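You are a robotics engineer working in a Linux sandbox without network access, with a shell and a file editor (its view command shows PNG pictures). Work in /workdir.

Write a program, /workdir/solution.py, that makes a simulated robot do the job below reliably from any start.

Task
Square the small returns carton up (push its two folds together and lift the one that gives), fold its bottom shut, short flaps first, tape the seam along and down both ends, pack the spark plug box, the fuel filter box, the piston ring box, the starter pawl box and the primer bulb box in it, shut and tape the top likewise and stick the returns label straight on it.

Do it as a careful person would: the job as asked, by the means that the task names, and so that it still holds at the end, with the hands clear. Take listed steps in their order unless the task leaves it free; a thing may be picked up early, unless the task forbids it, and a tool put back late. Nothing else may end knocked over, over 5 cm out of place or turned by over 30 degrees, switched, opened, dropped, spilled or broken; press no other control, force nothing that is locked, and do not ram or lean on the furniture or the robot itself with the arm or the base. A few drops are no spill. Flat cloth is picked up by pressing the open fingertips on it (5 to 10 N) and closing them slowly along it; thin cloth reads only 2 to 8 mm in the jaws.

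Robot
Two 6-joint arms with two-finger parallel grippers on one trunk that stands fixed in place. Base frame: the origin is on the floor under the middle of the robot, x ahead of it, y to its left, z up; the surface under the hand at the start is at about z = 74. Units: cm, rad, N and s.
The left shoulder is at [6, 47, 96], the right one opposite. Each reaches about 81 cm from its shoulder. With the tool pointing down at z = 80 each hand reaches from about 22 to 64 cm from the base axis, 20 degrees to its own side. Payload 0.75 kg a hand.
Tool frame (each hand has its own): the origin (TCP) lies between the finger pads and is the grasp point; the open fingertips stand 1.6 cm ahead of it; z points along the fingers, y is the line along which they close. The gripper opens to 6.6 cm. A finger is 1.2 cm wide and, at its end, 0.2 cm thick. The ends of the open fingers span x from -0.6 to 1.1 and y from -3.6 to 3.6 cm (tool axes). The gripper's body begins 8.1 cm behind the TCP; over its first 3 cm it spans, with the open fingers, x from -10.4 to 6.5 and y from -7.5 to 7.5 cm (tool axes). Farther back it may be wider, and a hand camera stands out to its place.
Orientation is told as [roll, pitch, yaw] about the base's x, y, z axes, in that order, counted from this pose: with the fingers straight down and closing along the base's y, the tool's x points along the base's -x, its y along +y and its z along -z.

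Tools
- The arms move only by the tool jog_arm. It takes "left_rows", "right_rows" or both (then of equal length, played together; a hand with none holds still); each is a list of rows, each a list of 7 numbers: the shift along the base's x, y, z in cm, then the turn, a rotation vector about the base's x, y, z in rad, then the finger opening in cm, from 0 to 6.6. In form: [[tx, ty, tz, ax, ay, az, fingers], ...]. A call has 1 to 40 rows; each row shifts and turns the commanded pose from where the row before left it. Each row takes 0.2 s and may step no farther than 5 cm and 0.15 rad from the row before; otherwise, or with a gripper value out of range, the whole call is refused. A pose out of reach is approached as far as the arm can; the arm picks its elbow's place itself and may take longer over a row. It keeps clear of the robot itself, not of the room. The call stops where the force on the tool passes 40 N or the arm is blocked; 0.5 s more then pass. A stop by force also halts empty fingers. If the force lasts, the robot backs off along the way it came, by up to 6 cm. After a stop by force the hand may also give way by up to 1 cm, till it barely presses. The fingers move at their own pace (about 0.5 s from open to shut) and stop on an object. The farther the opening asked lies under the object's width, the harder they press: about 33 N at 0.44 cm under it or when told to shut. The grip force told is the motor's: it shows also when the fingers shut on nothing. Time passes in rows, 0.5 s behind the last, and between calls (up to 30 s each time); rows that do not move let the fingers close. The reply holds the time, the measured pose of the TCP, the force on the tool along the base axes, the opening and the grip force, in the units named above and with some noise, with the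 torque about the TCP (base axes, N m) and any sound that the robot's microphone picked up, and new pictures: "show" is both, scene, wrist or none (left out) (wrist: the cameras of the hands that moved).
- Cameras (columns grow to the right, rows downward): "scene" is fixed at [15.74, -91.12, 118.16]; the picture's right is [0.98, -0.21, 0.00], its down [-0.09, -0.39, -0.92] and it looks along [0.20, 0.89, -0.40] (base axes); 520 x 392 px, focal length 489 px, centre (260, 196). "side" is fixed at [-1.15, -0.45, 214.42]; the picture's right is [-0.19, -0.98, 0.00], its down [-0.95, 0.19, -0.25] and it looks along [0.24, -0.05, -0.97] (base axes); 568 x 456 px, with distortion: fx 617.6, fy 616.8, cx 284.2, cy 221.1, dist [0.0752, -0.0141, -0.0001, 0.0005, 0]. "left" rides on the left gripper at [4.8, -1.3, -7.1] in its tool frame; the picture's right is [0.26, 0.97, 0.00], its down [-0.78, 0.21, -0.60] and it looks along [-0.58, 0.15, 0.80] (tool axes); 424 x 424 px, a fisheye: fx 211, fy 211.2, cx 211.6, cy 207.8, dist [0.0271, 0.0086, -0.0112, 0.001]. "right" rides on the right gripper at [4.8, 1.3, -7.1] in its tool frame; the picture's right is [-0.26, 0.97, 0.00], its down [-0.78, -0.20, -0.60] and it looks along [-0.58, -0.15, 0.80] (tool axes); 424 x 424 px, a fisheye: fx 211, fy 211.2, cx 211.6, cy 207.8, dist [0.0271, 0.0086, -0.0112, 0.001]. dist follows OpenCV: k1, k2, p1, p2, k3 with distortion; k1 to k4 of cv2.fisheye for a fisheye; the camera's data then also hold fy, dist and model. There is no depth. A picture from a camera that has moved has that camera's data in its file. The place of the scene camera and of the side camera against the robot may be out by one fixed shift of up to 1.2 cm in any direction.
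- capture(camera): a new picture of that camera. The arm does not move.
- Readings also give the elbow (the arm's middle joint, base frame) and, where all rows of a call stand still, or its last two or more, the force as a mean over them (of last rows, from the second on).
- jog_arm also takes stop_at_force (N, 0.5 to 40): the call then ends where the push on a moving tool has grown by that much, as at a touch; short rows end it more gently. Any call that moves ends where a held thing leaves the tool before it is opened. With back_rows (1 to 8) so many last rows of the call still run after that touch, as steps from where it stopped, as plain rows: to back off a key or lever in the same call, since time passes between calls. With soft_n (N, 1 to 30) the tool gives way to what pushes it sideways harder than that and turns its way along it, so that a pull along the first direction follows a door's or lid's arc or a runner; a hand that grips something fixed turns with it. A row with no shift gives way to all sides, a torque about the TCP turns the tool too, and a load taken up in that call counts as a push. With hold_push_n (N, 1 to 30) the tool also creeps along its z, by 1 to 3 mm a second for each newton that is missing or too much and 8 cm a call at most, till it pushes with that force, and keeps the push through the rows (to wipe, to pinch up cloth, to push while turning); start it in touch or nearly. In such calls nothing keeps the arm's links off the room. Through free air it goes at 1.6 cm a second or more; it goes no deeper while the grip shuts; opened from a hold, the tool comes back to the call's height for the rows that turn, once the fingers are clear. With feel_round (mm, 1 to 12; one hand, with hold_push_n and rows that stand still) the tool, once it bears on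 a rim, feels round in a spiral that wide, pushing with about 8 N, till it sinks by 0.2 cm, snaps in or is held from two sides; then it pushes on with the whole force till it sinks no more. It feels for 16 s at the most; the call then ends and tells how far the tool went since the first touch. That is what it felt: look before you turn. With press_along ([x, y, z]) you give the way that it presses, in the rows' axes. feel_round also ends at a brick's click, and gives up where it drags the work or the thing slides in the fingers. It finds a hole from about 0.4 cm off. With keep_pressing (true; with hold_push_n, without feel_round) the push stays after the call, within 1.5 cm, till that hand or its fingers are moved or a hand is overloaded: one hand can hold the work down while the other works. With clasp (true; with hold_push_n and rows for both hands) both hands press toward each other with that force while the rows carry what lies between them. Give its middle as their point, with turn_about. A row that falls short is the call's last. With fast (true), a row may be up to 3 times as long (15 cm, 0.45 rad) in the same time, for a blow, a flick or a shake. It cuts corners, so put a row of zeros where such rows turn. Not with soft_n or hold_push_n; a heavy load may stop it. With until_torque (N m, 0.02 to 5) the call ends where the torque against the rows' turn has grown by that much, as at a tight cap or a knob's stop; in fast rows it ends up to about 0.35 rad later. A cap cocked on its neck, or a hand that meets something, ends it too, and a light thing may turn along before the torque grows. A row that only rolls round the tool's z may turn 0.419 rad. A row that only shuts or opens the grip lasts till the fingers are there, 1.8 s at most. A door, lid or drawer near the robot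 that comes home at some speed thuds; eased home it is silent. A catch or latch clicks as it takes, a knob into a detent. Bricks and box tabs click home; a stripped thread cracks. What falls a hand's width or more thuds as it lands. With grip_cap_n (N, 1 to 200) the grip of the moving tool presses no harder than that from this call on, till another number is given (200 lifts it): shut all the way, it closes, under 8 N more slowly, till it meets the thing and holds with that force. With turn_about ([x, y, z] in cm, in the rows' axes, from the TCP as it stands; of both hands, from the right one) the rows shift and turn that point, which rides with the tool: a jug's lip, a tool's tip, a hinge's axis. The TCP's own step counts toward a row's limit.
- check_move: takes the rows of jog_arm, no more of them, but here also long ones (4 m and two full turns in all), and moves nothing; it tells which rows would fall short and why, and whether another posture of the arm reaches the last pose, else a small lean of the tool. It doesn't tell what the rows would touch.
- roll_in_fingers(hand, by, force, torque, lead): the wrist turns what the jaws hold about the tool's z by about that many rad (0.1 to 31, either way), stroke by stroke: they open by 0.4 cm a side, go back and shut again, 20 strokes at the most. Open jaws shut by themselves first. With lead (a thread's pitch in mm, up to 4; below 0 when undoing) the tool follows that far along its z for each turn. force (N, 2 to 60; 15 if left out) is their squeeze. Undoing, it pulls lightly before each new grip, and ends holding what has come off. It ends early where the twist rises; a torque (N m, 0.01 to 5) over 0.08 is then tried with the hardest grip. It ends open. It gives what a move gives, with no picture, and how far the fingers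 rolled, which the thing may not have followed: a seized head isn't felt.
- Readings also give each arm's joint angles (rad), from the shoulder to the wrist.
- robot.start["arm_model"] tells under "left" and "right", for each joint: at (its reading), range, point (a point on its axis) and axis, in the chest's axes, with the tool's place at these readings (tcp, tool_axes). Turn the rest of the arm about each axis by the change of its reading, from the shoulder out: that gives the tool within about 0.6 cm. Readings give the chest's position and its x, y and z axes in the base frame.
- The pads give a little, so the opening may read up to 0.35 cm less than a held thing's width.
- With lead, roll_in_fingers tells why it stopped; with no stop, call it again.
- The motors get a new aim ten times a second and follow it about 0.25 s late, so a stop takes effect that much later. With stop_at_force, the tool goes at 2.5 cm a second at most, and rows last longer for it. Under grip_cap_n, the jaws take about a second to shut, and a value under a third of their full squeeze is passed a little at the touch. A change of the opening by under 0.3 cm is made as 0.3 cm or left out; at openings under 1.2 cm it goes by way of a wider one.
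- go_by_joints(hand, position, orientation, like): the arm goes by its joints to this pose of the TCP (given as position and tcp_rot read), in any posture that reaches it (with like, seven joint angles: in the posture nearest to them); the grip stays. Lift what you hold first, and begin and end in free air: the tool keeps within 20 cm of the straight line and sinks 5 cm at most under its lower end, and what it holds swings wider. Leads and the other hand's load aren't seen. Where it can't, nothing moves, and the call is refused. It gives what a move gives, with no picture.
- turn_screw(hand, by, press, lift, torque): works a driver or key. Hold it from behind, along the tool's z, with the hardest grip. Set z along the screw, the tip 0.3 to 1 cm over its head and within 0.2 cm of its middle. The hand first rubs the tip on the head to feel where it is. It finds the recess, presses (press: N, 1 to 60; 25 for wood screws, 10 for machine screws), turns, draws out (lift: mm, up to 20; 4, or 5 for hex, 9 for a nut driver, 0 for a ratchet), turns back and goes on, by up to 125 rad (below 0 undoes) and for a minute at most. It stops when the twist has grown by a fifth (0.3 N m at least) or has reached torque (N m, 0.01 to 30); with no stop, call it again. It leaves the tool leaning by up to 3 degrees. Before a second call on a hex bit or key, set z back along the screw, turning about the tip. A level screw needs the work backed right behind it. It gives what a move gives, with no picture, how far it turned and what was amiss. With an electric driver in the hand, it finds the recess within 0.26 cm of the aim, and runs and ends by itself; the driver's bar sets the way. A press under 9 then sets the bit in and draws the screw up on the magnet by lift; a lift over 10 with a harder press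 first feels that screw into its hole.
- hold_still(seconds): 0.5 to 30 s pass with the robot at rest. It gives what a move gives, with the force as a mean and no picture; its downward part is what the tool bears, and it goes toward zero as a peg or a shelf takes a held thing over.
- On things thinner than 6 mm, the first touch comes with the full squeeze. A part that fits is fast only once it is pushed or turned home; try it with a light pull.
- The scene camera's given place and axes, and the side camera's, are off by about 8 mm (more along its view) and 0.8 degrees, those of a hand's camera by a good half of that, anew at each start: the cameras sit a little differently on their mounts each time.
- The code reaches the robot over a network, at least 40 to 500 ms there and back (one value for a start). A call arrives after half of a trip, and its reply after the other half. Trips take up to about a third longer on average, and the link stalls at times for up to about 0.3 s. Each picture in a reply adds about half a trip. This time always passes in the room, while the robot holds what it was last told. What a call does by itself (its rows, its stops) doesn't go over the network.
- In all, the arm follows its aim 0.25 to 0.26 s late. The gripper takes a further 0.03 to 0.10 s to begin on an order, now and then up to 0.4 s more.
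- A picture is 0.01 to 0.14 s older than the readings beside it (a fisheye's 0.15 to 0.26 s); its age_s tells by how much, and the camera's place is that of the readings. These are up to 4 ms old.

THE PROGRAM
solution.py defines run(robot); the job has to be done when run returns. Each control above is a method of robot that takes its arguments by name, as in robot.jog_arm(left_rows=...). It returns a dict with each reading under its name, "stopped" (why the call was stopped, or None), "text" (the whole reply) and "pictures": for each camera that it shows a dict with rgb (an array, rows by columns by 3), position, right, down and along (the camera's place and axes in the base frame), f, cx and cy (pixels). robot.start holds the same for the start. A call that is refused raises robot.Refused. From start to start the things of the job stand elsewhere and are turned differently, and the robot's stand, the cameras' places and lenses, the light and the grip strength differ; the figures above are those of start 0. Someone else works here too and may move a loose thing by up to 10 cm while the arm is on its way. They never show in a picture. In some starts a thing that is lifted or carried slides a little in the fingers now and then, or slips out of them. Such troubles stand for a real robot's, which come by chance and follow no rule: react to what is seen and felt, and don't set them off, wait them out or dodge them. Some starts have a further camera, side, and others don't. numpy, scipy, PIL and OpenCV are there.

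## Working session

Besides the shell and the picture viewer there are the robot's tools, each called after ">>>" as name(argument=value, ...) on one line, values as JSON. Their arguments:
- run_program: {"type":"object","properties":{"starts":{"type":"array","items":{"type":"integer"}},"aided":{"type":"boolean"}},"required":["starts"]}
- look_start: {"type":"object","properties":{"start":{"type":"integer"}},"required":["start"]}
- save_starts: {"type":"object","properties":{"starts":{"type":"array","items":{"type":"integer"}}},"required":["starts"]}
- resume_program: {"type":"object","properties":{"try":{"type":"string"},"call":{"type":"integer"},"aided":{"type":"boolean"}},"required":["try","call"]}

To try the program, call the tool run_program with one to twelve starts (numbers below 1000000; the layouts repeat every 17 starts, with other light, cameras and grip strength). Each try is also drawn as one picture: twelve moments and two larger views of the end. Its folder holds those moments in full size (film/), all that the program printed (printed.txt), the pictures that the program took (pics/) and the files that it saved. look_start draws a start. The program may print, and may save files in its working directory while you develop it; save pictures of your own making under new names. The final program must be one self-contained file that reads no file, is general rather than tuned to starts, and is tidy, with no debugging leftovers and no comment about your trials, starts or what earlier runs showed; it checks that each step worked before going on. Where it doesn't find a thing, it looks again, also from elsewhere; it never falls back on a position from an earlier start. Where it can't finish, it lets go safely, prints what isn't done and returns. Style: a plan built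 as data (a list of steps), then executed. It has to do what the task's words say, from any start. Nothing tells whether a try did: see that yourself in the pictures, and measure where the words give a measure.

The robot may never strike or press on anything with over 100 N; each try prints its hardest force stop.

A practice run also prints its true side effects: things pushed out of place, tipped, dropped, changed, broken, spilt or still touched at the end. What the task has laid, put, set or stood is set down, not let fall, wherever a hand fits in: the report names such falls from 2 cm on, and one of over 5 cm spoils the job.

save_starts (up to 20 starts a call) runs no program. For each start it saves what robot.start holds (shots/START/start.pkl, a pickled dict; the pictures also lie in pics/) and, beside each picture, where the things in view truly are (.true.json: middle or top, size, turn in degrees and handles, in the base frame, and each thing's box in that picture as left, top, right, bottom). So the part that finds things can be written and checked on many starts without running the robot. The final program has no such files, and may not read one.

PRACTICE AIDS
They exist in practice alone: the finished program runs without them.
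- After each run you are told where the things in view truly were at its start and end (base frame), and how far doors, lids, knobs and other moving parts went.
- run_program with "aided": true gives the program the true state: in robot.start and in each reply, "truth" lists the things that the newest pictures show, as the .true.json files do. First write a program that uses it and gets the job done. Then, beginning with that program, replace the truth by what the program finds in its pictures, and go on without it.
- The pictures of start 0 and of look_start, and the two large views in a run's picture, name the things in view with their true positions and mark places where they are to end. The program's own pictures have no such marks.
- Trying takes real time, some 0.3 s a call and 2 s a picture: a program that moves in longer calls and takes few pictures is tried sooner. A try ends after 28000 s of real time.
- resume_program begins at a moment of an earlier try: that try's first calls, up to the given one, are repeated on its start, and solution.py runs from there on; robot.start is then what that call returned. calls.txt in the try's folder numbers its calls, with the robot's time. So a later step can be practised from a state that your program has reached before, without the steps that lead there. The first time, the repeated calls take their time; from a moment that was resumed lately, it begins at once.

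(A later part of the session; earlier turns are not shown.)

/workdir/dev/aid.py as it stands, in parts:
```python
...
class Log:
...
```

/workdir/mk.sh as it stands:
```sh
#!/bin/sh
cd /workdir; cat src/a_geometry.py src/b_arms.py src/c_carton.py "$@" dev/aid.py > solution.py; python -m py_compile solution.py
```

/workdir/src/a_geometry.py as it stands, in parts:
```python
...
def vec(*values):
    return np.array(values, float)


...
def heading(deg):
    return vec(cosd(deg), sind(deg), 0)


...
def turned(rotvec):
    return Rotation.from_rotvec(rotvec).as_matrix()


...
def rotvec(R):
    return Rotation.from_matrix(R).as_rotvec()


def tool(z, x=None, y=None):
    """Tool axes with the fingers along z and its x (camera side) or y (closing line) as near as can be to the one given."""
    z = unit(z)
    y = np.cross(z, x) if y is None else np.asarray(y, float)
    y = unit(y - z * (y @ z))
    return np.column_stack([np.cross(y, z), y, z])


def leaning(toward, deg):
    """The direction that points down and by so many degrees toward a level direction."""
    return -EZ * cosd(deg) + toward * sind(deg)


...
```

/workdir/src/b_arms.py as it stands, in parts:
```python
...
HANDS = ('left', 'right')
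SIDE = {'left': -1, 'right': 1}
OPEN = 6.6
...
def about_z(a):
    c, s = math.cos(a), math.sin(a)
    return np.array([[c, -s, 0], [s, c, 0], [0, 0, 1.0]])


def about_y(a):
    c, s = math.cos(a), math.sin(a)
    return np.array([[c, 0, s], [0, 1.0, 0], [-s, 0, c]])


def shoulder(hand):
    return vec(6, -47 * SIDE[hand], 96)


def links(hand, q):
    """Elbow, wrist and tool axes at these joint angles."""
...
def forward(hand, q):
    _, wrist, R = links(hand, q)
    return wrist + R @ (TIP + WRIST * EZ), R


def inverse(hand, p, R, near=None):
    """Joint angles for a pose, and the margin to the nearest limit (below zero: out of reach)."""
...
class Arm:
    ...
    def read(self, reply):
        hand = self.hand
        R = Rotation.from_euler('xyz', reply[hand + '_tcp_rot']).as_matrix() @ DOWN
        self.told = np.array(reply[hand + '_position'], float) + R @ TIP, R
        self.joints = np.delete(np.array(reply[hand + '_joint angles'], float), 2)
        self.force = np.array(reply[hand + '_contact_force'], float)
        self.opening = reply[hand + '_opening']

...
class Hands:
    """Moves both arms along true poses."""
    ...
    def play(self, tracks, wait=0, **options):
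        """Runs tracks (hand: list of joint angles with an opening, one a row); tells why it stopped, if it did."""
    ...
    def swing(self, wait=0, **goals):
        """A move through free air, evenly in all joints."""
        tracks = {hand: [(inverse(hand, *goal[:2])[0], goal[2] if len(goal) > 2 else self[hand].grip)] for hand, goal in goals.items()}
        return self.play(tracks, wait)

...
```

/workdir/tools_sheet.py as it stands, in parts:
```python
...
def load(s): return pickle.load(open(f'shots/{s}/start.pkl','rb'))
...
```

>>> run_program(starts=[0], aided=true)

```text
start 0: the program ran to its end; ended at 75 s after 47 calls; force stops 0; side effects: none; picture: runs/010_start0/film.png
truly, at the start (base frame, cm): spark plug box middle [31.5, 33.1, 75.3], turned 164.0 degrees; small returns carton inside top [40.7, 3.6, 82.0], turned -96.0 degrees; fuel filter box middle [41.8, 29.2, 75.7], turned -172.0 degrees; piston ring box middle [31.1, -32.0, 75.0], turned -162.0 degrees; starter pawl box middle [32.7, -45.3, 75.2], turned -3.0 degrees; primer bulb box middle [44.4, -26.8, 75.6], turned -94.0 degrees; returns label middle [57.4, 33.2, 81.5], turned -53.0 degrees; small returns carton left bottom flap middle [37.0, 7.5, 75.0], turned to 0.0 degrees (shut 90.0, open 0.0); small returns carton back bottom flap middle [34.8, -10.9, 75.3], turned to 0.0 degrees (shut 90.0, open 0.0); small returns carton left wall middle [45.4, 6.7, 75.0], turned to 2.0 degrees (shut 90.0, open 0.0); small returns carton right bottom flap middle [34.8, -14.4, 74.6], turned to -0.0 degrees (shut 90.0, open 0.0); small returns carton front bottom flap middle [36.2, 4.0, 74.4], turned to 0.0 degrees (shut 90.0, open 0.0); small returns carton back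 wall middle [43.6, -11.8, 75.3], turned to 178.0 degrees (shut 90.0, open 0.0); small returns carton right wall middle [43.3, -15.3, 74.6], turned to 2.0 degrees (shut 90.0, open 0.0); small returns carton left top flap middle [53.9, 5.8, 75.0], turned to 0.0 degrees (shut 90.0, open 0.0); label feeder middle [59.5, 34.8, 77.7], turned -53.0 degrees
truly, at the end (base frame, cm): spark plug box middle [31.5, 33.1, 75.3], turned 164.0 degrees; small returns carton inside top [37.6, -1.5, 82.0], turned -92.0 degrees; fuel filter box middle [41.8, 29.2, 75.7], turned -172.0 degrees; piston ring box middle [31.1, -32.0, 75.0], turned -162.0 degrees; starter pawl box middle [32.7, -45.3, 75.2], turned -3.0 degrees; primer bulb box middle [44.6, -29.9, 75.6], turned -91.0 degrees; returns label middle [57.4, 33.2, 81.5], turned -53.0 degrees; small returns carton back wall middle [41.6, -16.7, 75.3], turned to 178.0 degrees (shut 90.0, open 0.0); small returns carton back bottom flap middle [32.7, -16.4, 75.3], turned to 0.0 degrees (shut 90.0, open 0.0); small returns carton right wall middle [41.5, -20.2, 74.6], turned to 2.0 degrees (shut 90.0, open 0.0); small returns carton back top flap middle [50.5, -16.9, 75.3], turned to 0.1 degrees (shut 90.0, open 0.0); small returns carton left wall middle [42.2, 1.8, 75.0], turned to 2.0 degrees (shut 90.0, open 0.0); small returns carton right bottom flap middle [33.0, -19.9, 74.6], turned to 0.1 degrees (shut 90.0, open 0.0); small returns carton front bottom flap middle [33.2, -1.4, 74.4], turned to 0.2 degrees (shut 90.0, open 0.0); small returns carton right top flap middle [50.0, -20.4, 74.6], turned to 0.1 degrees (shut 90.0, open 0.0); small returns carton front top flap middle [50.9, -2.0, 74.4], turned to 0.1 degrees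 (shut 90.0, open 0.0)
truly, parts that move: small returns carton left bottom flap turns from 90 (shut) to 0 (open) degrees: 0 at the start, 0 to 0 on the way, 0 at the end; small returns carton back bottom flap turns from 90 (shut) to 0 (open) degrees: 0 at the start, 0 to 0 on the way, 0 at the end; small returns carton left wall turns from 90 (shut) to 0 (open) degrees: 2 at the start, 2 to 2 on the way, 2 at the end; small returns carton right bottom flap turns from 90 (shut) to 0 (open) degrees: -0 at the start, -0 to 0.1 on the way, 0.1 at the end; small returns carton front bottom flap turns from 90 (shut) to 0 (open) degrees: 0 at the start, 0 to 0.2 on the way, 0.2 at the end; small returns carton back wall turns from 90 (shut) to 0 (open) degrees: 178 at the start, 178 to 178 on the way, 178 at the end; small returns carton right wall turns from 90 (shut) to 0 (open) degrees: 2 at the start, 2 to 2 on the way, 2 at the end; small returns carton left top flap turns from 90 (shut) to 0 (open) degrees: 0 at the start, 0 to 0 on the way, 0 at the end
] o6.57  
   CARTON#17 [41.4 -0.4 74.8] x az 90.3 el 0.1 z [100   0   0] angle 2.0  fit 0.08 
#18 l[41.2 18.  74.6] e[-0.1  0.   0.6] r1 F[ 1 -1  2] o6.60 r[ 40.5 -20.   74.9] e[-1.  -0.7 -1. ] r3 F[ 0  0 -3] o6.60  
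   CARTON#19 [41.4 -0.6 74.8] x az 89.8 el 0.1 z [100   0   0] angle 2.0  fit 0.09 
#20 l[41.4 16.3 74.8] e[0.1 0.1 0.8] r1 F[-1  2  5] o6.60 r[ 41.  -17.4  81.8] e[-0.5 -0.4 -1. ] r3 F[ 1  1 -3] o6.60  
   CARTON#21 [41.5 -1.8 74.8] x az 89.0 el 0.1 z [100  -2   0] angle 2.0  fit 0.11 
#22 l[41.6 10.2 74.9] e[0.3 0.5 0.9] r1 F[-4  6  8] o6.60 r[ 41.2 -14.8  87. ] e[-0.3 -0.4 -0.8] r2 F[-1  0 -2] o6.60  
   CARTON#23 [42.  -7.8 74.8] x az 89.9 el 0.0 z [100   0   0] angle 2.0  fit 0.10 
#24 l[41.6  8.8 74.9] e[0.2 0.1 0.9] r1 F[-2  2  6] o6.59 r[41.3 -8.9 86.8] e[-0.2 -0.4  0.1] r2 F[-2 -2  1] o6.60  
   CARTON#25 [41.8 -9.2 74.8] x az 89.5 el -0.1 z [100  -1   0] angle 2.0  fit 0.12 
#26 r[ 41.4 -23.6  84.2] e[-0.2  0.   0.4] r2 F[2 0 0] o6.60  
#27 l[40.8 14.8 78.9] e[-0.5  0.1 -1.1] r2 F[ 4 -2 -4] o6.60 r[ 41.1 -28.7  88.3] e[-0.4 -0.1 -0.6] r3 F[ 2  1 -2] o6.60  
#28 l[40.9 24.6 95.1] e[-0.4 -0.1 -0.9] r3 F[ 0  0 -4] o6.60 r[ 41.3 -28.9  96.2] e[-0.2 -0.2 -0.7] r3 F[ 0  0 -3] o6.60  
   CARTON#29 [41.8 -9.2 74.8] x az 89.5 el 0.1 z [100  -1   0] angle 2.0  fit 0.12 
== open: call 30 t38
#31 r[ 41.6 -25.   77.8] e[-0.  -0.3  0.9] r2 F[2 0 2] o6.60  
#32 r[ 41.5 -25.   75.3] e[-0.2 -0.2  1. ] r2 F[-5 -4 10] o6.53  
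#33 r[41.4 -7.7 88.5] e[-0.4 -0.6  0.2] r2 F[-4 -3  0] o6.60  
   CARTON#34 [41.8 -9.1 74.8] x az 88.9 el -0.1 z [100  -2   0] angle 2.0  fit 0.08 
#35 r[41.5 -1.8 86.3] e[-0.4 -0.7 -0. ] r2 F[-5 -4  1] o6.60  
   CARTON#36 [41.8 -9.1 74.8] x az 88.9 el -0.1 z [100  -2   0] angle 2.0  fit 0.08 
#37 r[ 41.3 -10.1  93.4] e[-0.4 -0.4 -1.5] r4 F[-1  0 -2] o6.60  
   CARTON#38 [41.8 -9.2 74.8] x az 89.0 el 0.1 z [100  -2   0] angle 2.0  fit 0.07 
#39 r[ 41.4 -24.7  77.8] e[-0.1 -0.   0.9] r1 F[1 0 1] o6.60  
#40 r[ 41.3 -24.7  75.3] e[-0.2 -0.1  1. ] r2 F[-4 -2  8] o6.55  
#41 r[41.5 -7.6 88.4] e[-0.3 -0.6  0.1] r2 F[-4 -3  0] o6.60  
   CARTON#42 [41.8 -9.2 74.8] x az 88.2 el -0.1 z [100  -3   0] angle 2.0  fit 0.11 
#43 r[41.6  0.3 84.6] e[-0.4 -0.7 -0. ] r2 F[-4 -4  0] o6.60  
   CARTON#44 [41.8 -9.2 74.8] x az 88.2 el -0.1 z [100  -3   0] angle 2.0  fit 0.11 
#45 r[ 41.5 -10.1  93.5] e[-0.3 -0.4 -1.5] r3 F[ 0 -1 -3] o6.60  
   CARTON#46 [41.8 -9.2 74.8] x az 88.2 el 0.1 z [100  -3   0] angle 2.0  fit 0.11 
== overfold: call 47 t75
```

```bash
cd /workdir && head -24 runs/010_start0/printed.txt; python mont.py 10 1.6 3 '*_scene@1~7:120,80,420,330'
```

```text
   CARTON#1 [44.3 -4.3 74.8] x az 84.4 el 0.1 z [100 -10   0] angle 2.0  fit 0.10 
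== cal: call 2 t1
#3 l[45.   7.  83.3] e[-0.5  0.3  0.1] r2 F[-3  2  1] o6.60 r[ 43.1 -15.4  83.9] e[-0.2 -0.2  0.7] r1 F[1 0 2] o6.60  
#4 l[45.3  6.8 76.7] e[-0.1  0.1  0.5] r1 F[ 1 -1  2] o6.60 r[ 43.  -15.5  76.9] e[-0.3 -0.2  0.7] r2 F[1 1 1] o6.60  
#5 l[45.7  6.8 75.3] e[0.3 0.2 1.7] r1 F[-8 10 17] o6.54 r[ 43.4 -15.4  75.8] e[ 0.1 -0.2  2.2] r1 F[-13 -11  24] o6.46  
#6 l[42.2 10.3 75.4] e[ 1.1 -0.4  1.8] r2 F[ 9 -4 14] o6.57 r[ 42.6 -12.2  75.8] e[ 1.5 -0.9  2.2] r2 F[  0 -12  20] o6.55  
#7 l[40.5 11.3 78.5] e[-0.6  0.6 -1.7] r3 F[ 1 -2 -3] o6.60 r[ 40.5 -12.1  78.7] e[-0.6 -0.8 -1.5] r3 F[ 1  1 -2] o6.60  
   CARTON#8 [41.4 -0.4 74.8] x az 90.3 el 0.1 z [100   0   0] angle 2.0  fit 0.08 
== slide: call 9 t13
#10 l[40.8 20.  78.3] e[-0.6  0.1 -0.9] r3 F[ 4 -1 -2] o6.60 r[ 41.1 -20.9  78.6] e[-0.4 -0.2 -0.6] r3 F[ 4  2 -3] o6.60  
#11 l[41.3 20.  76.1] e[-0.1  0.   0.7] r1 F[1 0 1] o6.60 r[ 41.3 -20.8  75.9] e[-0.2 -0.1  0.5] r2 F[1 0 1] o6.60  
#12 l[41.5 20.  75.4] e[0.1 0.1 0.6] r1 F[2 0 3] o6.60 r[ 41.7 -20.7  75.4] e[-0.  -0.2  0.6] r1 F[ 1 -1  2] o6.60  
#13 l[41.2 19.9 75.2] e[-0.   0.1  0.5] r1 F[1 0 1] o6.60 r[ 41.6 -20.8  75.3] e[ 0.1 -0.3  0.5] r1 F[1 0 1] o6.60  
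#14 l[41.2 19.9 75.2] e[-0.2  0.1  0.3] r1 F[ 1 -1  0] o6.60  
#15 l[41.  19.9 74.5] e[-0.3 -0.   0.9] r1 F[-7  4 11] o6.53 r[ 41.2 -20.9  74.4] e[-0.4 -0.2  0.8] r1 F[-8 -4 10] o6.54  
#16 l[41.6 19.1 74.5] e[0.2 0.8 0.7] r1 F[-3  9  9] o6.60 r[ 41.3 -20.7  74.4] e[-0.2 -0.8  0.6] r2 F[-5 -6  8] o6.57  
   CARTON#17 [41.4 -0.4 74.8] x az 90.3 el 0.1 z [100   0   0] angle 2.0  fit 0.08 
#18 l[41.2 18.  74.6] e[-0.1  0.   0.6] r1 F[ 1 -1  2] o6.60 r[ 40.5 -20.   74.9] e[-1.  -0.7 -1. ] r3 F[ 0  0 -3] o6.60  
   CARTON#19 [41.4 -0.6 74.8] x az 89.8 el 0.1 z [100   0   0] angle 2.0  fit 0.09 
#20 l[41.4 16.3 74.8] e[0.1 0.1 0.8] r1 F[-1  2  5] o6.60 r[ 41.  -17.4  81.8] e[-0.5 -0.4 -1. ] r3 F[ 1  1 -3] o6.60  
   CARTON#21 [41.5 -1.8 74.8] x az 89.0 el 0.1 z [100  -2   0] angle 2.0  fit 0.11 
#22 l[41.6 10.2 74.9] e[0.3 0.5 0.9] r1 F[-4  6  8] o6.60 r[ 41.2 -14.8  87. ] e[-0.3 -0.4 -0.8] r2 F[-1  0 -2] o6.60  
   CARTON#23 [42.  -7.8 74.8] x az 89.9 el 0.0 z [100   0   0] angle 2.0  fit 0.10 
#24 l[41.6  8.8 74.9] e[0.2 0.1 0.9] r1 F[-2  2  6] o6.59 r[41.3 -8.9 86.8] e[-0.2 -0.4  0.1] r2 F[-2 -2  1] o6.60  
(800, 1440, 3)
```

View /workdir/view/a.png

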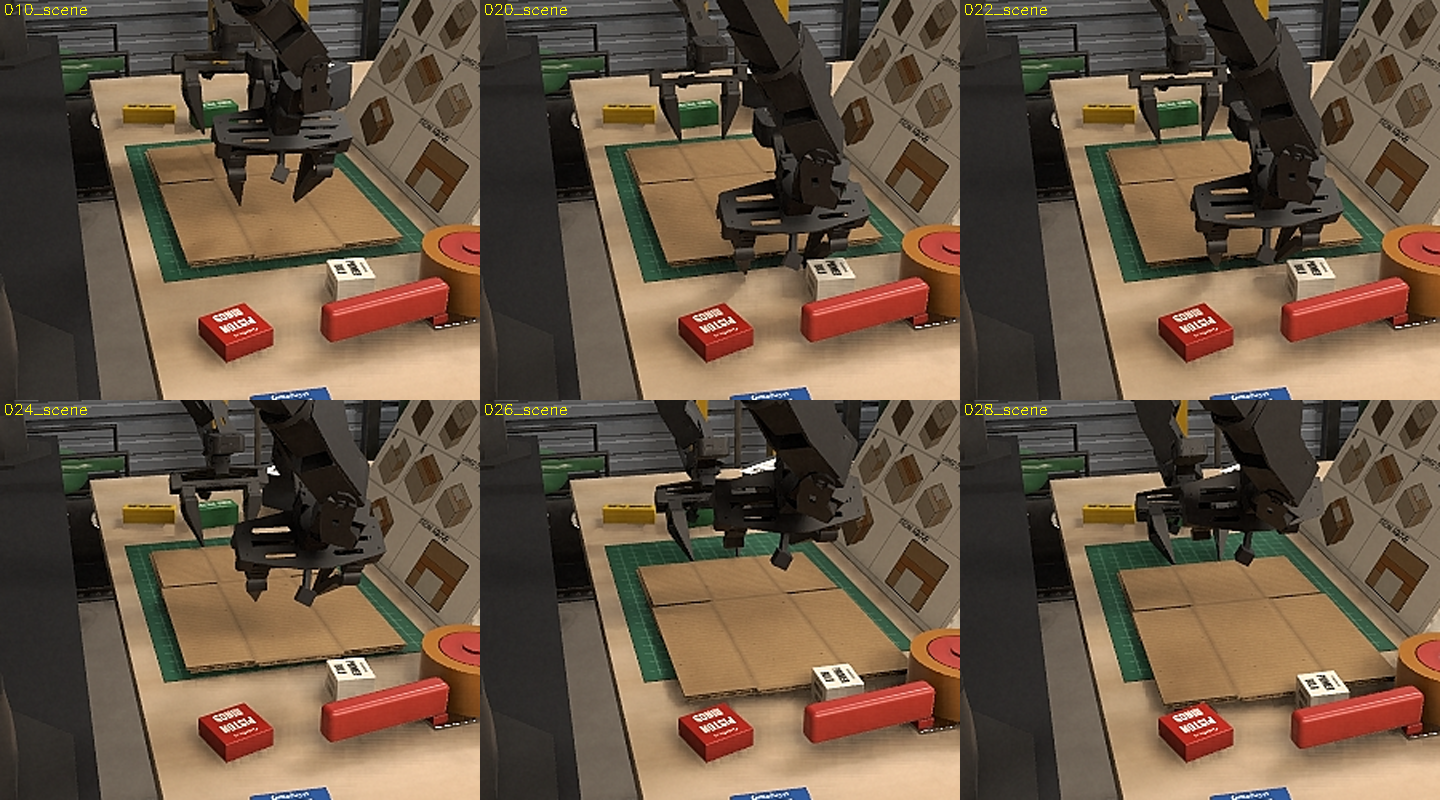

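```bash
cd /workdir && cat > dev/m2.py <<'E'
class Job:
    def __init__(self, robot):
        self.hands = Hands(robot)
def wander(job):
    H = job.hands; Log.loud = False
    rng = np.random.default_rng(2); out = []
    def note(before):
        for h in HANDS: out.append((h, H[h].q.copy(), H[h].joints.copy(), H[h].q - before[h], H[h].force.copy()))
    for k in range(8):
        goal = {}
        for h in HANDS:
            while True:
                p = vec(rng.uniform(25, 45), -SIDE[h] * rng.uniform(16, 34), rng.uniform(90, 108))
                R = tool(leaning(heading(rng.uniform(0, 120) * SIDE[h]), rng.uniform(0, 70)), x=heading(rng.uniform(0, 360)))
                q, m = inverse(h, p, R)
                if m > 0.3 and abs(q[4]) > 0.5 and abs(q[3]) < 1.5 and abs(q[5]) < 2: break
            goal[h] = (p, R)
        before = {h: H[h].q for h in HANDS}
        H.swing(**goal, wait=1); note(before)
        for size in (0.06, 0.02, 0.008):
            before = {h: H[h].q for h in HANDS}
            H.play({h: [(H[h].q + size * rng.choice([-1, 1], 6), OPEN)] for h in HANDS}); note(before)
    pickle.dump(out, open('wander.pkl', 'wb'))
PLAN = [('wander', wander)]
E
./mk.sh dev/m2.py; python mock.py >/dev/null; rm -f wander.pkl
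```

```text
(no output)
```

>>> run_program(starts=[0,5], aided=true)

```text
start 0: the program ran to its end; ended at 63 s after 33 calls; force stops 0; side effects: none; picture: runs/011_start0/film.png
truly, at the start (base frame, cm): spark plug box middle [31.5, 33.1, 75.3], turned 164.0 degrees; small returns carton inside top [40.7, 3.6, 82.0], turned -96.0 degrees; fuel filter box middle [41.8, 29.2, 75.7], turned -172.0 degrees; piston ring box middle [31.1, -32.0, 75.0], turned -162.0 degrees; starter pawl box middle [32.7, -45.3, 75.2], turned -3.0 degrees; primer bulb box middle [44.4, -26.8, 75.6], turned -94.0 degrees; returns label middle [57.4, 33.2, 81.5], turned -53.0 degrees; small returns carton left bottom flap middle [37.0, 7.5, 75.0], turned to 0.0 degrees (shut 90.0, open 0.0); small returns carton back bottom flap middle [34.8, -10.9, 75.3], turned to 0.0 degrees (shut 90.0, open 0.0); small returns carton left wall middle [45.4, 6.7, 75.0], turned to 2.0 degrees (shut 90.0, open 0.0); small returns carton right bottom flap middle [34.8, -14.4, 74.6], turned to -0.0 degrees (shut 90.0, open 0.0); small returns carton front bottom flap middle [36.2, 4.0, 74.4], turned to 0.0 degrees (shut 90.0, open 0.0); small returns carton back wall middle [43.6, -11.8, 75.3], turned to 178.0 degrees (shut 90.0, open 0.0); small returns carton right wall middle [43.3, -15.3, 74.6], turned to 2.0 degrees (shut 90.0, open 0.0); small returns carton left top flap middle [53.9, 5.8, 75.0], turned to 0.0 degrees (shut 90.0, open 0.0); label feeder middle [59.5, 34.8, 77.7], turned -53.0 degrees
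truly, at the end (base frame, cm): spark plug box middle [31.5, 33.1, 75.3], turned 164.0 degrees; small returns carton inside top [40.7, 3.6, 82.0], turned -96.0 degrees; fuel filter box middle [41.8, 29.2, 75.7], turned -172.0 degrees; piston ring box middle [31.1, -32.0, 75.0], turned -162.0 degrees; starter pawl box middle [32.7, -45.3, 75.2], turned -3.0 degrees; primer bulb box middle [44.4, -26.8, 75.6], turned -94.0 degrees; returns label middle [57.4, 33.2, 81.5], turned -53.0 degrees; red tape gun middle [53.4, -31.1, 76.9], turned 10.0 degrees; small returns carton right wall middle [43.3, -15.3, 74.6], turned to 2.0 degrees (shut 90.0, open 0.0); small returns carton right bottom flap middle [34.8, -14.4, 74.6], turned to -0.0 degrees (shut 90.0, open 0.0); small returns carton back wall middle [43.6, -11.8, 75.3], turned to 178.0 degrees (shut 90.0, open 0.0); small returns carton right top flap middle [51.7, -16.1, 74.6], turned to -0.0 degrees (shut 90.0, open 0.0); small returns carton back bottom flap middle [34.8, -10.9, 75.3], turned to 0.0 degrees (shut 90.0, open 0.0); small returns carton back top flap middle [52.5, -12.6, 75.3], turned to 0.0 degrees (shut 90.0, open 0.0); small returns carton left bottom flap middle [37.0, 7.5, 75.0], turned to 0.0 degrees (shut 90.0, open 0.0); label feeder middle [59.5, 34.8, 77.7], turned -53.0 degrees
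truly, parts that move: small returns carton left bottom flap turns from 90 (shut) to 0 (open) degrees: 0 at the start, 0 to 0 on the way, 0 at the end; small returns carton back bottom flap turns from 90 (shut) to 0 (open) degrees: 0 at the start, 0 to 0 on the way, 0 at the end; small returns carton left wall turns from 90 (shut) to 0 (open) degrees: 2 at the start, 2 to 2 on the way, 2 at the end; small returns carton right bottom flap turns from 90 (shut) to 0 (open) degrees: -0 at the start, -0 to -0 on the way, -0 at the end; small returns carton front bottom flap turns from 90 (shut) to 0 (open) degrees: 0 at the start, 0 to 0 on the way, 0 at the end; small returns carton back wall turns from 90 (shut) to 0 (open) degrees: 178 at the start, 178 to 178 on the way, 178 at the end; small returns carton right wall turns from 90 (shut) to 0 (open) degrees: 2 at the start, 2 to 2 on the way, 2 at the end; small returns carton left top flap turns from 90 (shut) to 0 (open) degrees: 0 at the start, 0 to 0 on the way, 0 at the end
== wander: call 33 t63

start 5: the program ran to its end; ended at 64 s after 33 calls; force stops 0; side effects: none; picture: runs/011_start5/film.png
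truly, at the start (base frame, cm): small returns carton middle [48.0, 1.0, 74.4], turned -115.0 degrees; spark plug box middle [34.9, 33.7, 75.3], turned -127.0 degrees; small returns carton inside top [44.0, 2.9, 82.0], turned -115.0 degrees; fuel filter box middle [44.3, 36.3, 75.7], turned -160.0 degrees; piston ring box middle [35.0, -25.8, 75.0], turned -96.0 degrees; starter pawl box middle [37.1, -46.1, 75.2], turned 17.0 degrees; primer bulb box middle [37.5, -38.0, 75.6], turned 86.0 degrees; returns label middle [61.9, 33.6, 81.5], turned -85.0 degrees; small returns carton left bottom flap middle [41.9, 7.8, 75.0], turned to 0.0 degrees (shut 90.0, open 0.0); small returns carton back bottom flap middle [33.6, -8.8, 75.3], turned to 0.0 degrees (shut 90.0, open 0.0); small returns carton right bottom flap middle [32.4, -12.1, 74.6], turned to -0.0 degrees (shut 90.0, open 0.0); small returns carton front bottom flap middle [40.0, 4.8, 74.4], turned to 0.0 degrees (shut 90.0, open 0.0); small returns carton back wall middle [41.6, -12.6, 75.3], turned to 178.0 degrees (shut 90.0, open 0.0); small returns carton left wall middle [49.5, 4.2, 75.0], turned to 2.0 degrees (shut 90.0, open 0.0); small returns carton back top flap middle [49.6, -16.4, 75.3], turned to 0.0 degrees (shut 90.0, open 0.0); small returns carton left top flap middle [57.2, 0.5, 75.0], turned to 0.0 degrees (shut 90.0, open 0.0)
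truly, at the end (base frame, cm): small returns carton middle [48.0, 1.0, 74.4], turned -115.0 degrees; spark plug box middle [34.9, 33.7, 75.3], turned -127.0 degrees; small returns carton inside top [44.0, 2.9, 82.0], turned -115.0 degrees; fuel filter box middle [44.3, 36.3, 75.7], turned -160.0 degrees; piston ring box middle [35.0, -25.8, 75.0], turned -96.0 degrees; starter pawl box middle [37.1, -46.1, 75.2], turned 17.0 degrees; primer bulb box middle [37.5, -38.0, 75.6], turned 86.0 degrees; returns label middle [61.9, 33.6, 81.5], turned -85.0 degrees; small returns carton right wall middle [40.1, -15.8, 74.6], turned to 2.0 degrees (shut 90.0, open 0.0); red tape gun middle [58.4, -31.1, 76.9], turned 10.0 degrees; small returns carton back top flap middle [49.6, -16.4, 75.3], turned to 0.0 degrees (shut 90.0, open 0.0); small returns carton back wall middle [41.6, -12.6, 75.3], turned to 178.0 degrees (shut 90.0, open 0.0); small returns carton right bottom flap middle [32.4, -12.1, 74.6], turned to -0.0 degrees (shut 90.0, open 0.0); small returns carton back bottom flap middle [33.6, -8.8, 75.3], turned to 0.0 degrees (shut 90.0, open 0.0); small returns carton left bottom flap middle [41.9, 7.8, 75.0], turned to 0.0 degrees (shut 90.0, open 0.0); small returns carton front bottom flap middle [40.0, 4.8, 74.4], turned to 0.0 degrees (shut 90.0, open 0.0)
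truly, parts that move: small returns carton left bottom flap turns from 90 (shut) to 0 (open) degrees: 0 at the start, 0 to 0 on the way, 0 at the end; small returns carton back bottom flap turns from 90 (shut) to 0 (open) degrees: 0 at the start, 0 to 0 on the way, 0 at the end; small returns carton right bottom flap turns from 90 (shut) to 0 (open) degrees: -0 at the start, -0 to -0 on the way, -0 at the end; small returns carton front bottom flap turns from 90 (shut) to 0 (open) degrees: 0 at the start, 0 to 0 on the way, 0 at the end; small returns carton back wall turns from 90 (shut) to 0 (open) degrees: 178 at the start, 178 to 178 on the way, 178 at the end; small returns carton left wall turns from 90 (shut) to 0 (open) degrees: 2 at the start, 2 to 2 on the way, 2 at the end; small returns carton back top flap turns from 90 (shut) to 0 (open) degrees: 0 at the start, 0 to 0 on the way, 0 at the end; small returns carton left top flap turns from 90 (shut) to 0 (open) degrees: 0 at the start, 0 to 0 on the way, 0 at the end
== wander: call 33 t64
```

```bash
cd /workdir && cat > t11.py <<'E'
import pickle,numpy as np,solution as S
np.set_printoptions(precision=2,suppress=True,linewidth=200)
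def tau(h,q):
    e,w,R=S.links(h,q); s=S.SIDE[h]; Sh=S.shoulder(h); A=S.about_z(s*q[0]); B=A@S.about_y(q[1]+q[2])
    ax=[s*S.EZ,A[:,1],A[:,1],s*B[:,2],(B@S.about_z(s*q[3]))[:,1],s*R[:,2]]
    org=[Sh,Sh,e,e,w,w]; ms=[(0.8,(Sh+e)/2,2),(0.85,(e+w)/2,3),(0.9,w+9*R[:,2]-1.5*R[:,0],6)]
    return np.array([sum(np.cross(pt-org[j],-S.EZ*m*.098)@ax[j] for m,pt,k in ms if j<k) for j in range(6)])
for st in (0,5):
    D=pickle.load(open(f'runs/011_start{st}/wander.pkl','rb'))
    for h in S.HANDS:
        d=[x for x in D if x[0]==h]
        E=np.degrees([x[2]-x[1] for x in d]); M=np.array([x[3] for x in d]); T=np.array([tau(h,x[1]) for x in d])
        print(st,h)
        for j in range(6):
            big=abs(M[:,j])>0.05; A=np.c_[np.ones(len(d)),np.sign(M[:,j]),T[:,j]]
            c=np.linalg.lstsq(A[big],E[big,j],rcond=None)[0]; r=E[:,j]-A@c
            print('  j',j,c,'rms %.2f'%r[big].std(), (E[:,j]-c[0]-c[2]*T[:,j])[:12] if st==0 and h=='left' else '', np.degrees(M[:12,j]).round(1) if st==0 and h=='left' else '')
E
python t11.py
```

```text
0 left
  j 0 [-0.14 -0.2   0.  ] rms 0.57 [ 0.54  0.25  0.54  0.65 -0.39 -0.16 -0.67 -0.04 -0.54 -0.54  0.09 -0.48] [-42.2   3.4  -1.1  -0.5   6.8  -3.4   1.1  -0.5  45.2   3.4  -1.1   0.5]
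  j 1 [-1.08 -0.97  0.3 ] rms 0.70 [-0.38 -1.95 -2.16 -1.56  1.85  2.17  0.99  0.52 -0.26 -0.6  -0.46 -0.52] [-16.6   3.4   1.1  -0.5 -10.9  -3.4   1.1   0.5  13.1   3.4   1.1   0.5]
  j 2 [ 0.17 -0.24 -0.23] rms 0.47 [ 0.48  0.46  1.09  0.58 -0.21 -0.36 -0.42 -1.05 -1.07 -0.82 -0.08 -0.56] [ 59.5   3.4  -1.1   0.5 -27.1  -3.4  -1.1   0.5   9.3   3.4  -1.1   0.5]
  j 3 [0.47 0.14 2.13] rms 1.43 [0.24 0.43 0.24 0.53 0.74 0.74 0.49 0.27 0.3  0.31 0.18 0.13] [ 81.7   3.4  -1.1  -0.5 -54.2  -3.4   1.1   0.5 -20.4  -3.4  -1.1   0.5]
  j 4 [1.04 0.36 1.16] rms 0.90 [-1.3  -1.07 -0.97 -1.43  0.88  0.94  0.96  1.31  1.7   1.24  1.31  1.16] [-23.7  -3.4  -1.1   0.5  14.3   3.4   1.1  -0.5 -24.4   3.4   1.1   0.5]
  j 5 [-0.06  0.47 22.67] rms 1.40 [-0.72 -0.78 -0.28 -0.72  0.98  1.14  0.46  1.02 -0.25 -0.45 -0.87 -0.46] [ -54.7    3.4    1.1    0.5 -102.4   -3.4    1.1   -0.5    0.5   -3.4    1.1   -0.5]
0 right
  j 0 [-0.12 -0.01  0.  ] rms 0.59  
  j 1 [-0.46 -0.54  0.14] rms 0.60  
  j 2 [-3.26  0.    0.69] rms 0.66  
  j 3 [-0.15 -0.27 -2.07] rms 0.88  
  j 4 [ 1.16 -0.23 -0.94] rms 1.06  
  j 5 [-0.41  0.02 15.85] rms 0.66  
5 left
  j 0 [-0.16 -0.16  0.  ] rms 0.53  
  j 1 [-1.46 -0.9   0.37] rms 0.74  
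  j 2 [-0.15 -0.23 -0.14] rms 0.41  
  j 3 [0.54 0.18 2.17] rms 1.40  
  j 4 [1.13 0.42 1.25] rms 0.89  
  j 5 [-0.15  0.56 21.94] rms 1.47  
5 right
  j 0 [0.01 0.   0.  ] rms 0.53  
  j 1 [-0.31 -0.76  0.15] rms 0.60  
  j 2 [-1.83 -0.15  0.34] rms 0.61  
  j 3 [-0.19 -0.3  -2.17] rms 0.77  
  j 4 [ 0.97 -0.22 -0.18] rms 0.93  
  j 5 [-0.16 -0.08 14.76] rms 0.66  
```

```bash
cd /workdir && cat > t12.py <<'E'
import pickle,numpy as np,solution as S
np.set_printoptions(precision=1,suppress=True,linewidth=200,sign=' ',formatter={'float':lambda v:'%5.1f'%v})
D=pickle.load(open(f'runs/011_start0/wander.pkl','rb')); h='left'
for x in [x for x in D if x[0]==h][:24]:
    a,b=S.forward(h,x[1]),S.forward(h,x[2])
    print('mv',np.degrees(x[3]).clip(-9,9),'E',np.degrees(x[2]-x[1]),'xyz',b[0]-a[0],'rot',np.degrees(S.rotvec(b[1]@a[1].T)),'F',x[4])
E
python t12.py
```

```text
mv [ -9.0  -9.0   9.0   9.0  -9.0  -9.0] E [  0.4  -0.4  -0.1  -0.3  -0.8   1.7] xyz [  0.0  -0.1  -0.0] rot [  0.4   1.0   0.6] F [  3.8  -0.4  -1.4]
mv [  3.4   3.4   3.4   3.4  -3.4   3.4] E [  0.1  -2.0  -0.0   0.0  -0.6   1.4] xyz [  0.1   0.0   0.8] rot [  0.1  -0.8   0.8] F [  0.5   0.6   2.0]
mv [ -1.1   1.1  -1.1  -1.1  -1.1   1.1] E [  0.4  -2.1   0.6  -0.1  -0.5   1.8] xyz [ -0.3  -0.1   0.6] rot [  0.0   0.0   0.6] F [ -2.9   0.0   0.4]
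mv [ -0.5  -0.5   0.5  -0.5   0.5   0.5] E [  0.5  -1.6   0.1   0.1  -0.9   1.4] xyz [  0.1  -0.1   0.5] rot [  0.3  -0.4   0.8] F [ -0.2  -0.8  -0.4]
mv [  6.8  -9.0  -9.0  -9.0   9.0  -9.0] E [ -0.5   1.8  -0.9   0.2   1.9   0.4] xyz [ -0.0   0.1  -0.3] rot [ -0.1   2.7   0.1] F [  1.4  -0.5  -2.8]
mv [ -3.4  -3.4  -3.4  -3.4   3.4  -3.4] E [ -0.3   2.0  -1.1   0.3   2.0   0.4] xyz [  0.0   0.0  -0.4] rot [ -0.2   2.9  -0.2] F [  0.2  -0.9  -2.7]
mv [  1.1   1.1  -1.1   1.1   1.1   1.1] E [ -0.8   0.9  -1.2  -0.0   2.0  -0.3] xyz [ -0.0   0.4   0.2] rot [  0.1   1.4  -0.3] F [ -2.5   0.7  -2.4]
mv [ -0.5   0.5   0.5   0.5  -0.5  -0.5] E [ -0.2   0.4  -1.8  -0.3   2.3   0.3] xyz [ -0.1   0.1   0.7] rot [  0.2   0.8  -0.6] F [ -0.6   1.1   2.5]
mv [  9.0   9.0   9.0  -9.0  -9.0   0.5] E [ -0.7  -0.0  -1.7   0.4   2.7  -0.7] xyz [  0.2   0.1   0.8] rot [  0.4   0.9  -0.1] F [  0.5   0.3   2.4]
mv [  3.4   3.4   3.4  -3.4   3.4  -3.4] E [ -0.7  -0.4  -1.4   0.5   2.1  -0.3] xyz [  0.2  -0.1   0.8] rot [ -0.0   0.6   0.5] F [  1.3   0.3   1.8]
mv [ -1.1   1.1  -1.1  -1.1   1.1   1.1] E [ -0.0  -0.2  -0.6   0.4   2.2  -0.7] xyz [ -0.3   0.2   0.4] rot [  0.8   1.2  -0.5] F [ -2.7   3.7  -0.6]
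mv [  0.5   0.5   0.5   0.5   0.5  -0.5] E [ -0.6  -0.3  -1.1   0.3   2.0  -0.2] xyz [  0.2   0.1   0.6] rot [  0.3   0.7   0.5] F [ -0.4   1.0  -0.2]
mv [ -9.0  -6.7  -6.1   9.0   9.0   9.0] E [  0.5   0.7  -0.4  -1.3   0.3   1.4] xyz [ -0.1   0.1  -0.5] rot [  1.6   1.0  -0.3] F [  1.2  -1.9  -2.7]
mv [ -3.4   3.4  -3.4  -3.4  -3.4   3.4] E [  0.5  -0.7  -0.5  -1.1   0.8   1.3] xyz [ -0.3   0.0   0.4] rot [  0.9   0.2  -0.5] F [ -3.6   1.8  -0.7]
mv [ -1.1   1.1  -1.1   1.1   1.1  -1.1] E [  0.4  -0.9  -0.3  -1.5   0.1   1.5] xyz [ -0.2   0.2   0.2] rot [  1.4  -0.3  -0.0] F [ -4.1   0.2  -0.5]
mv [ -0.5   0.5   0.5  -0.5   0.5   0.5] E [  0.4  -0.8  -0.7  -1.2  -0.0   1.3] xyz [  0.1   0.1   0.5] rot [  1.1  -0.9   0.0] F [ -1.3  -0.4   1.1]
mv [  9.0   9.0  -9.0  -9.0  -9.0   8.5] E [  0.1  -0.5   0.0  -0.9   1.1   0.7] xyz [ -0.2   0.4   0.4] rot [  1.0  -0.0   0.2] F [ -2.9   2.5   0.4]
mv [  3.4  -3.4  -3.4  -3.4  -3.4  -3.4] E [  0.0   1.9  -0.3  -0.6   1.4   0.7] xyz [ -0.2   0.4  -1.5] rot [  2.3   2.0   0.6] F [  0.6   0.4  -2.0]
mv [ -1.1   1.1  -1.1  -1.1  -1.1   1.1] E [  0.6   0.7   0.0  -1.1   0.9   0.6] xyz [ -0.3   0.1  -0.6] rot [  1.8   0.6  -0.3] F [ -1.5   0.7  -1.3]
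mv [ -0.5   0.5  -0.5   0.5  -0.5  -0.5] E [  0.6   0.2   0.1  -1.3   1.1   0.9] xyz [ -0.3   0.3  -0.3] rot [  1.7   0.4   0.1] F [ -2.1   1.8  -1.0]
mv [ -9.0  -9.0   9.0   9.0  -9.0  -9.0] E [ -0.5   1.6  -1.1   1.0   1.2  -0.9] xyz [  0.4  -0.1  -0.5] rot [ -0.1   1.4  -0.4] F [  4.4  -0.7   1.4]
mv [  3.4   3.4   3.4   3.4  -3.4  -3.4] E [ -0.9  -0.4  -0.6   1.3   1.0  -1.5] xyz [  0.0   0.2   0.6] rot [ -0.5  -0.2  -0.3] F [  0.0  -1.2   1.5]
mv [  1.1   1.1   1.1  -1.1   1.1  -1.1] E [ -1.1  -0.6  -0.9   1.4   0.8  -1.2] xyz [  0.3   0.3   1.0] rot [ -1.0  -0.8   0.2] F [  0.7  -0.3   2.0]
mv [  0.5   0.5  -0.5  -0.5   0.5  -0.5] E [ -0.8  -0.4  -0.3   1.2   1.0  -1.0] xyz [ -0.1   0.2   0.5] rot [ -0.7   0.2   0.0] F [ -2.1   1.2   0.5]
```

```bash
cd /workdir && cat > t13.py <<'E'
import pickle,numpy as np,solution as S
from scipy.optimize import least_squares
exec(open('t11.py').read().split('for st in')[0])
for st in (0,5):
    D=pickle.load(open(f'runs/011_start{st}/wander.pkl','rb')); r0=pickle.load(open(f'shots/{st}/start.pkl','rb'))
    for h in S.HANDS:
        d=[x for x in D if x[0]==h]; T=np.array([tau(h,x[1]) for x in d])
        def res(x):
            e=np.zeros(6); r=[]; prev=None
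            for (_,qc,qm,mv,F),t in zip(d,T):
                p,R=S.forward(h,qc); R2=R@S.turned(np.radians(x[3:6])); q=S.inverse(h,p-R@S.TIP+x[:3]+R2@S.TIP,R2,qc)[0]
                band=np.abs(x[6:12]+x[12:18]*np.abs(t))
                e=np.clip(e-np.degrees(mv),-band,band)
                r.append(np.degrees(qm-q)-e-x[18:24]*t)
            return np.r_[np.ravel(r),x*0.02]
        r=least_squares(res,np.r_[np.zeros(6),np.ones(6)*.4,np.zeros(12)]); x=r.x
        print(st,h,'off',x[:6],'start rot',np.degrees(r0[h+'_tcp_rot']),'\n  band',x[6:12],x[12:18],'grav',x[18:],'rms',r.fun[:-24].reshape(-1,6).std(0))
E
python t13.py
```

```text
0 left off [ 0.09  0.    0.74  0.68 -0.71  0.12] start rot [ 0.34  0.4  -0.11] 
  band [0.18 0.62 0.3  0.11 0.25 0.13] [ 0.    0.07  0.03  0.18 -0.16  0.67] grav [-0.    0.19  0.07  0.52  0.55  2.11] rms [0.13 0.14 0.16 0.2  0.2  0.19]
0 right off [ 0.06 -0.05  0.89 -1.13 -0.66 -0.06] start rot [-0.63  0.29  0.  ] 
  band [ 0.14  0.34 -0.41  0.11  0.38  0.2 ] [ 0.    0.09  0.2   0.33 -0.63 -2.73] grav [ 0.    0.17  0.15  0.37 -0.31  0.7 ] rms [0.16 0.23 0.14 0.16 0.19 0.18]
5 left off [ 0.09  0.03  0.82  0.72 -0.79  0.17] start rot [0.46 0.52 0.  ] 
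  band [0.18 0.44 0.56 0.07 0.34 0.13] [-0.    0.08 -0.04  0.45 -0.5   0.47] grav [-0.    0.2   0.1   0.37  0.37 -0.12] rms [0.15 0.1  0.18 0.19 0.18 0.24]
5 right off [-0.02 -0.01  0.79 -0.99 -0.6   0.02] start rot [-0.52  0.4   0.11] 
  band [ 0.12  0.56 -1.02  0.1   0.34  0.11] [-0.    0.09  0.37  0.26 -0.49  2.17] grav [-0.    0.21  0.09  0.48  0.11  1.14] rms [0.09 0.2  0.17 0.17 0.15 0.2 ]
```

```bash
cd /workdir && cat > t14.py <<'E'
import pickle,numpy as np,solution as S
from scipy.optimize import least_squares
exec(open('t11.py').read().split('for st in')[0])
np.set_printoptions(precision=3)
sets=[]
for st in (0,5):
    D=pickle.load(open(f'runs/011_start{st}/wander.pkl','rb'))
    for h in S.HANDS:
        d=[x for x in D if x[0]==h]; sets.append((h,d,np.array([tau(h,x[1]) for x in d])))
def res(X):
    r=[]
    for k,(h,d,T) in enumerate(sets):
        x=X[13+6*k:]; e=np.zeros(6)
        for (_,qc,qm,mv,F),t in zip(d,T):
            p,R=S.forward(h,qc); R2=R@S.turned(np.radians(x[3:6])); q=S.inverse(h,p-R@S.TIP+x[:3]+R2@S.TIP,R2,qc)[0]
            band=np.abs(X[:6]+X[12]*np.abs(t)*np.array([0,1,1,0,0,0]))
            e=np.clip(e-np.degrees(mv),-band,band)
            r.append(np.degrees(qm-q)-e-X[6:12]*t)
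    return np.r_[np.ravel(r),X*0.02]
r=least_squares(res,np.r_[np.ones(6)*.4,np.zeros(31)]); X=r.x
print(X[:6],X[6:12],X[12],X[13:].reshape(4,6),r.fun[:-37].reshape(-1,6).std(0),sep='\n')
E
python t14.py
```

```text
[0.156 0.482 0.109 0.173 0.247 0.142]
[-0.     0.188  0.094  0.504  0.401  0.884]
0.08241622494521364
[[ 0.097 -0.014  0.764  0.671 -0.716  0.146]
 [ 0.034 -0.083  0.813 -1.146 -0.631 -0.016]
 [ 0.092  0.022  0.807  0.708 -0.799  0.177]
 [ 0.003 -0.004  0.765 -0.981 -0.6    0.042]]
[0.147 0.194 0.167 0.187 0.189 0.222]
```

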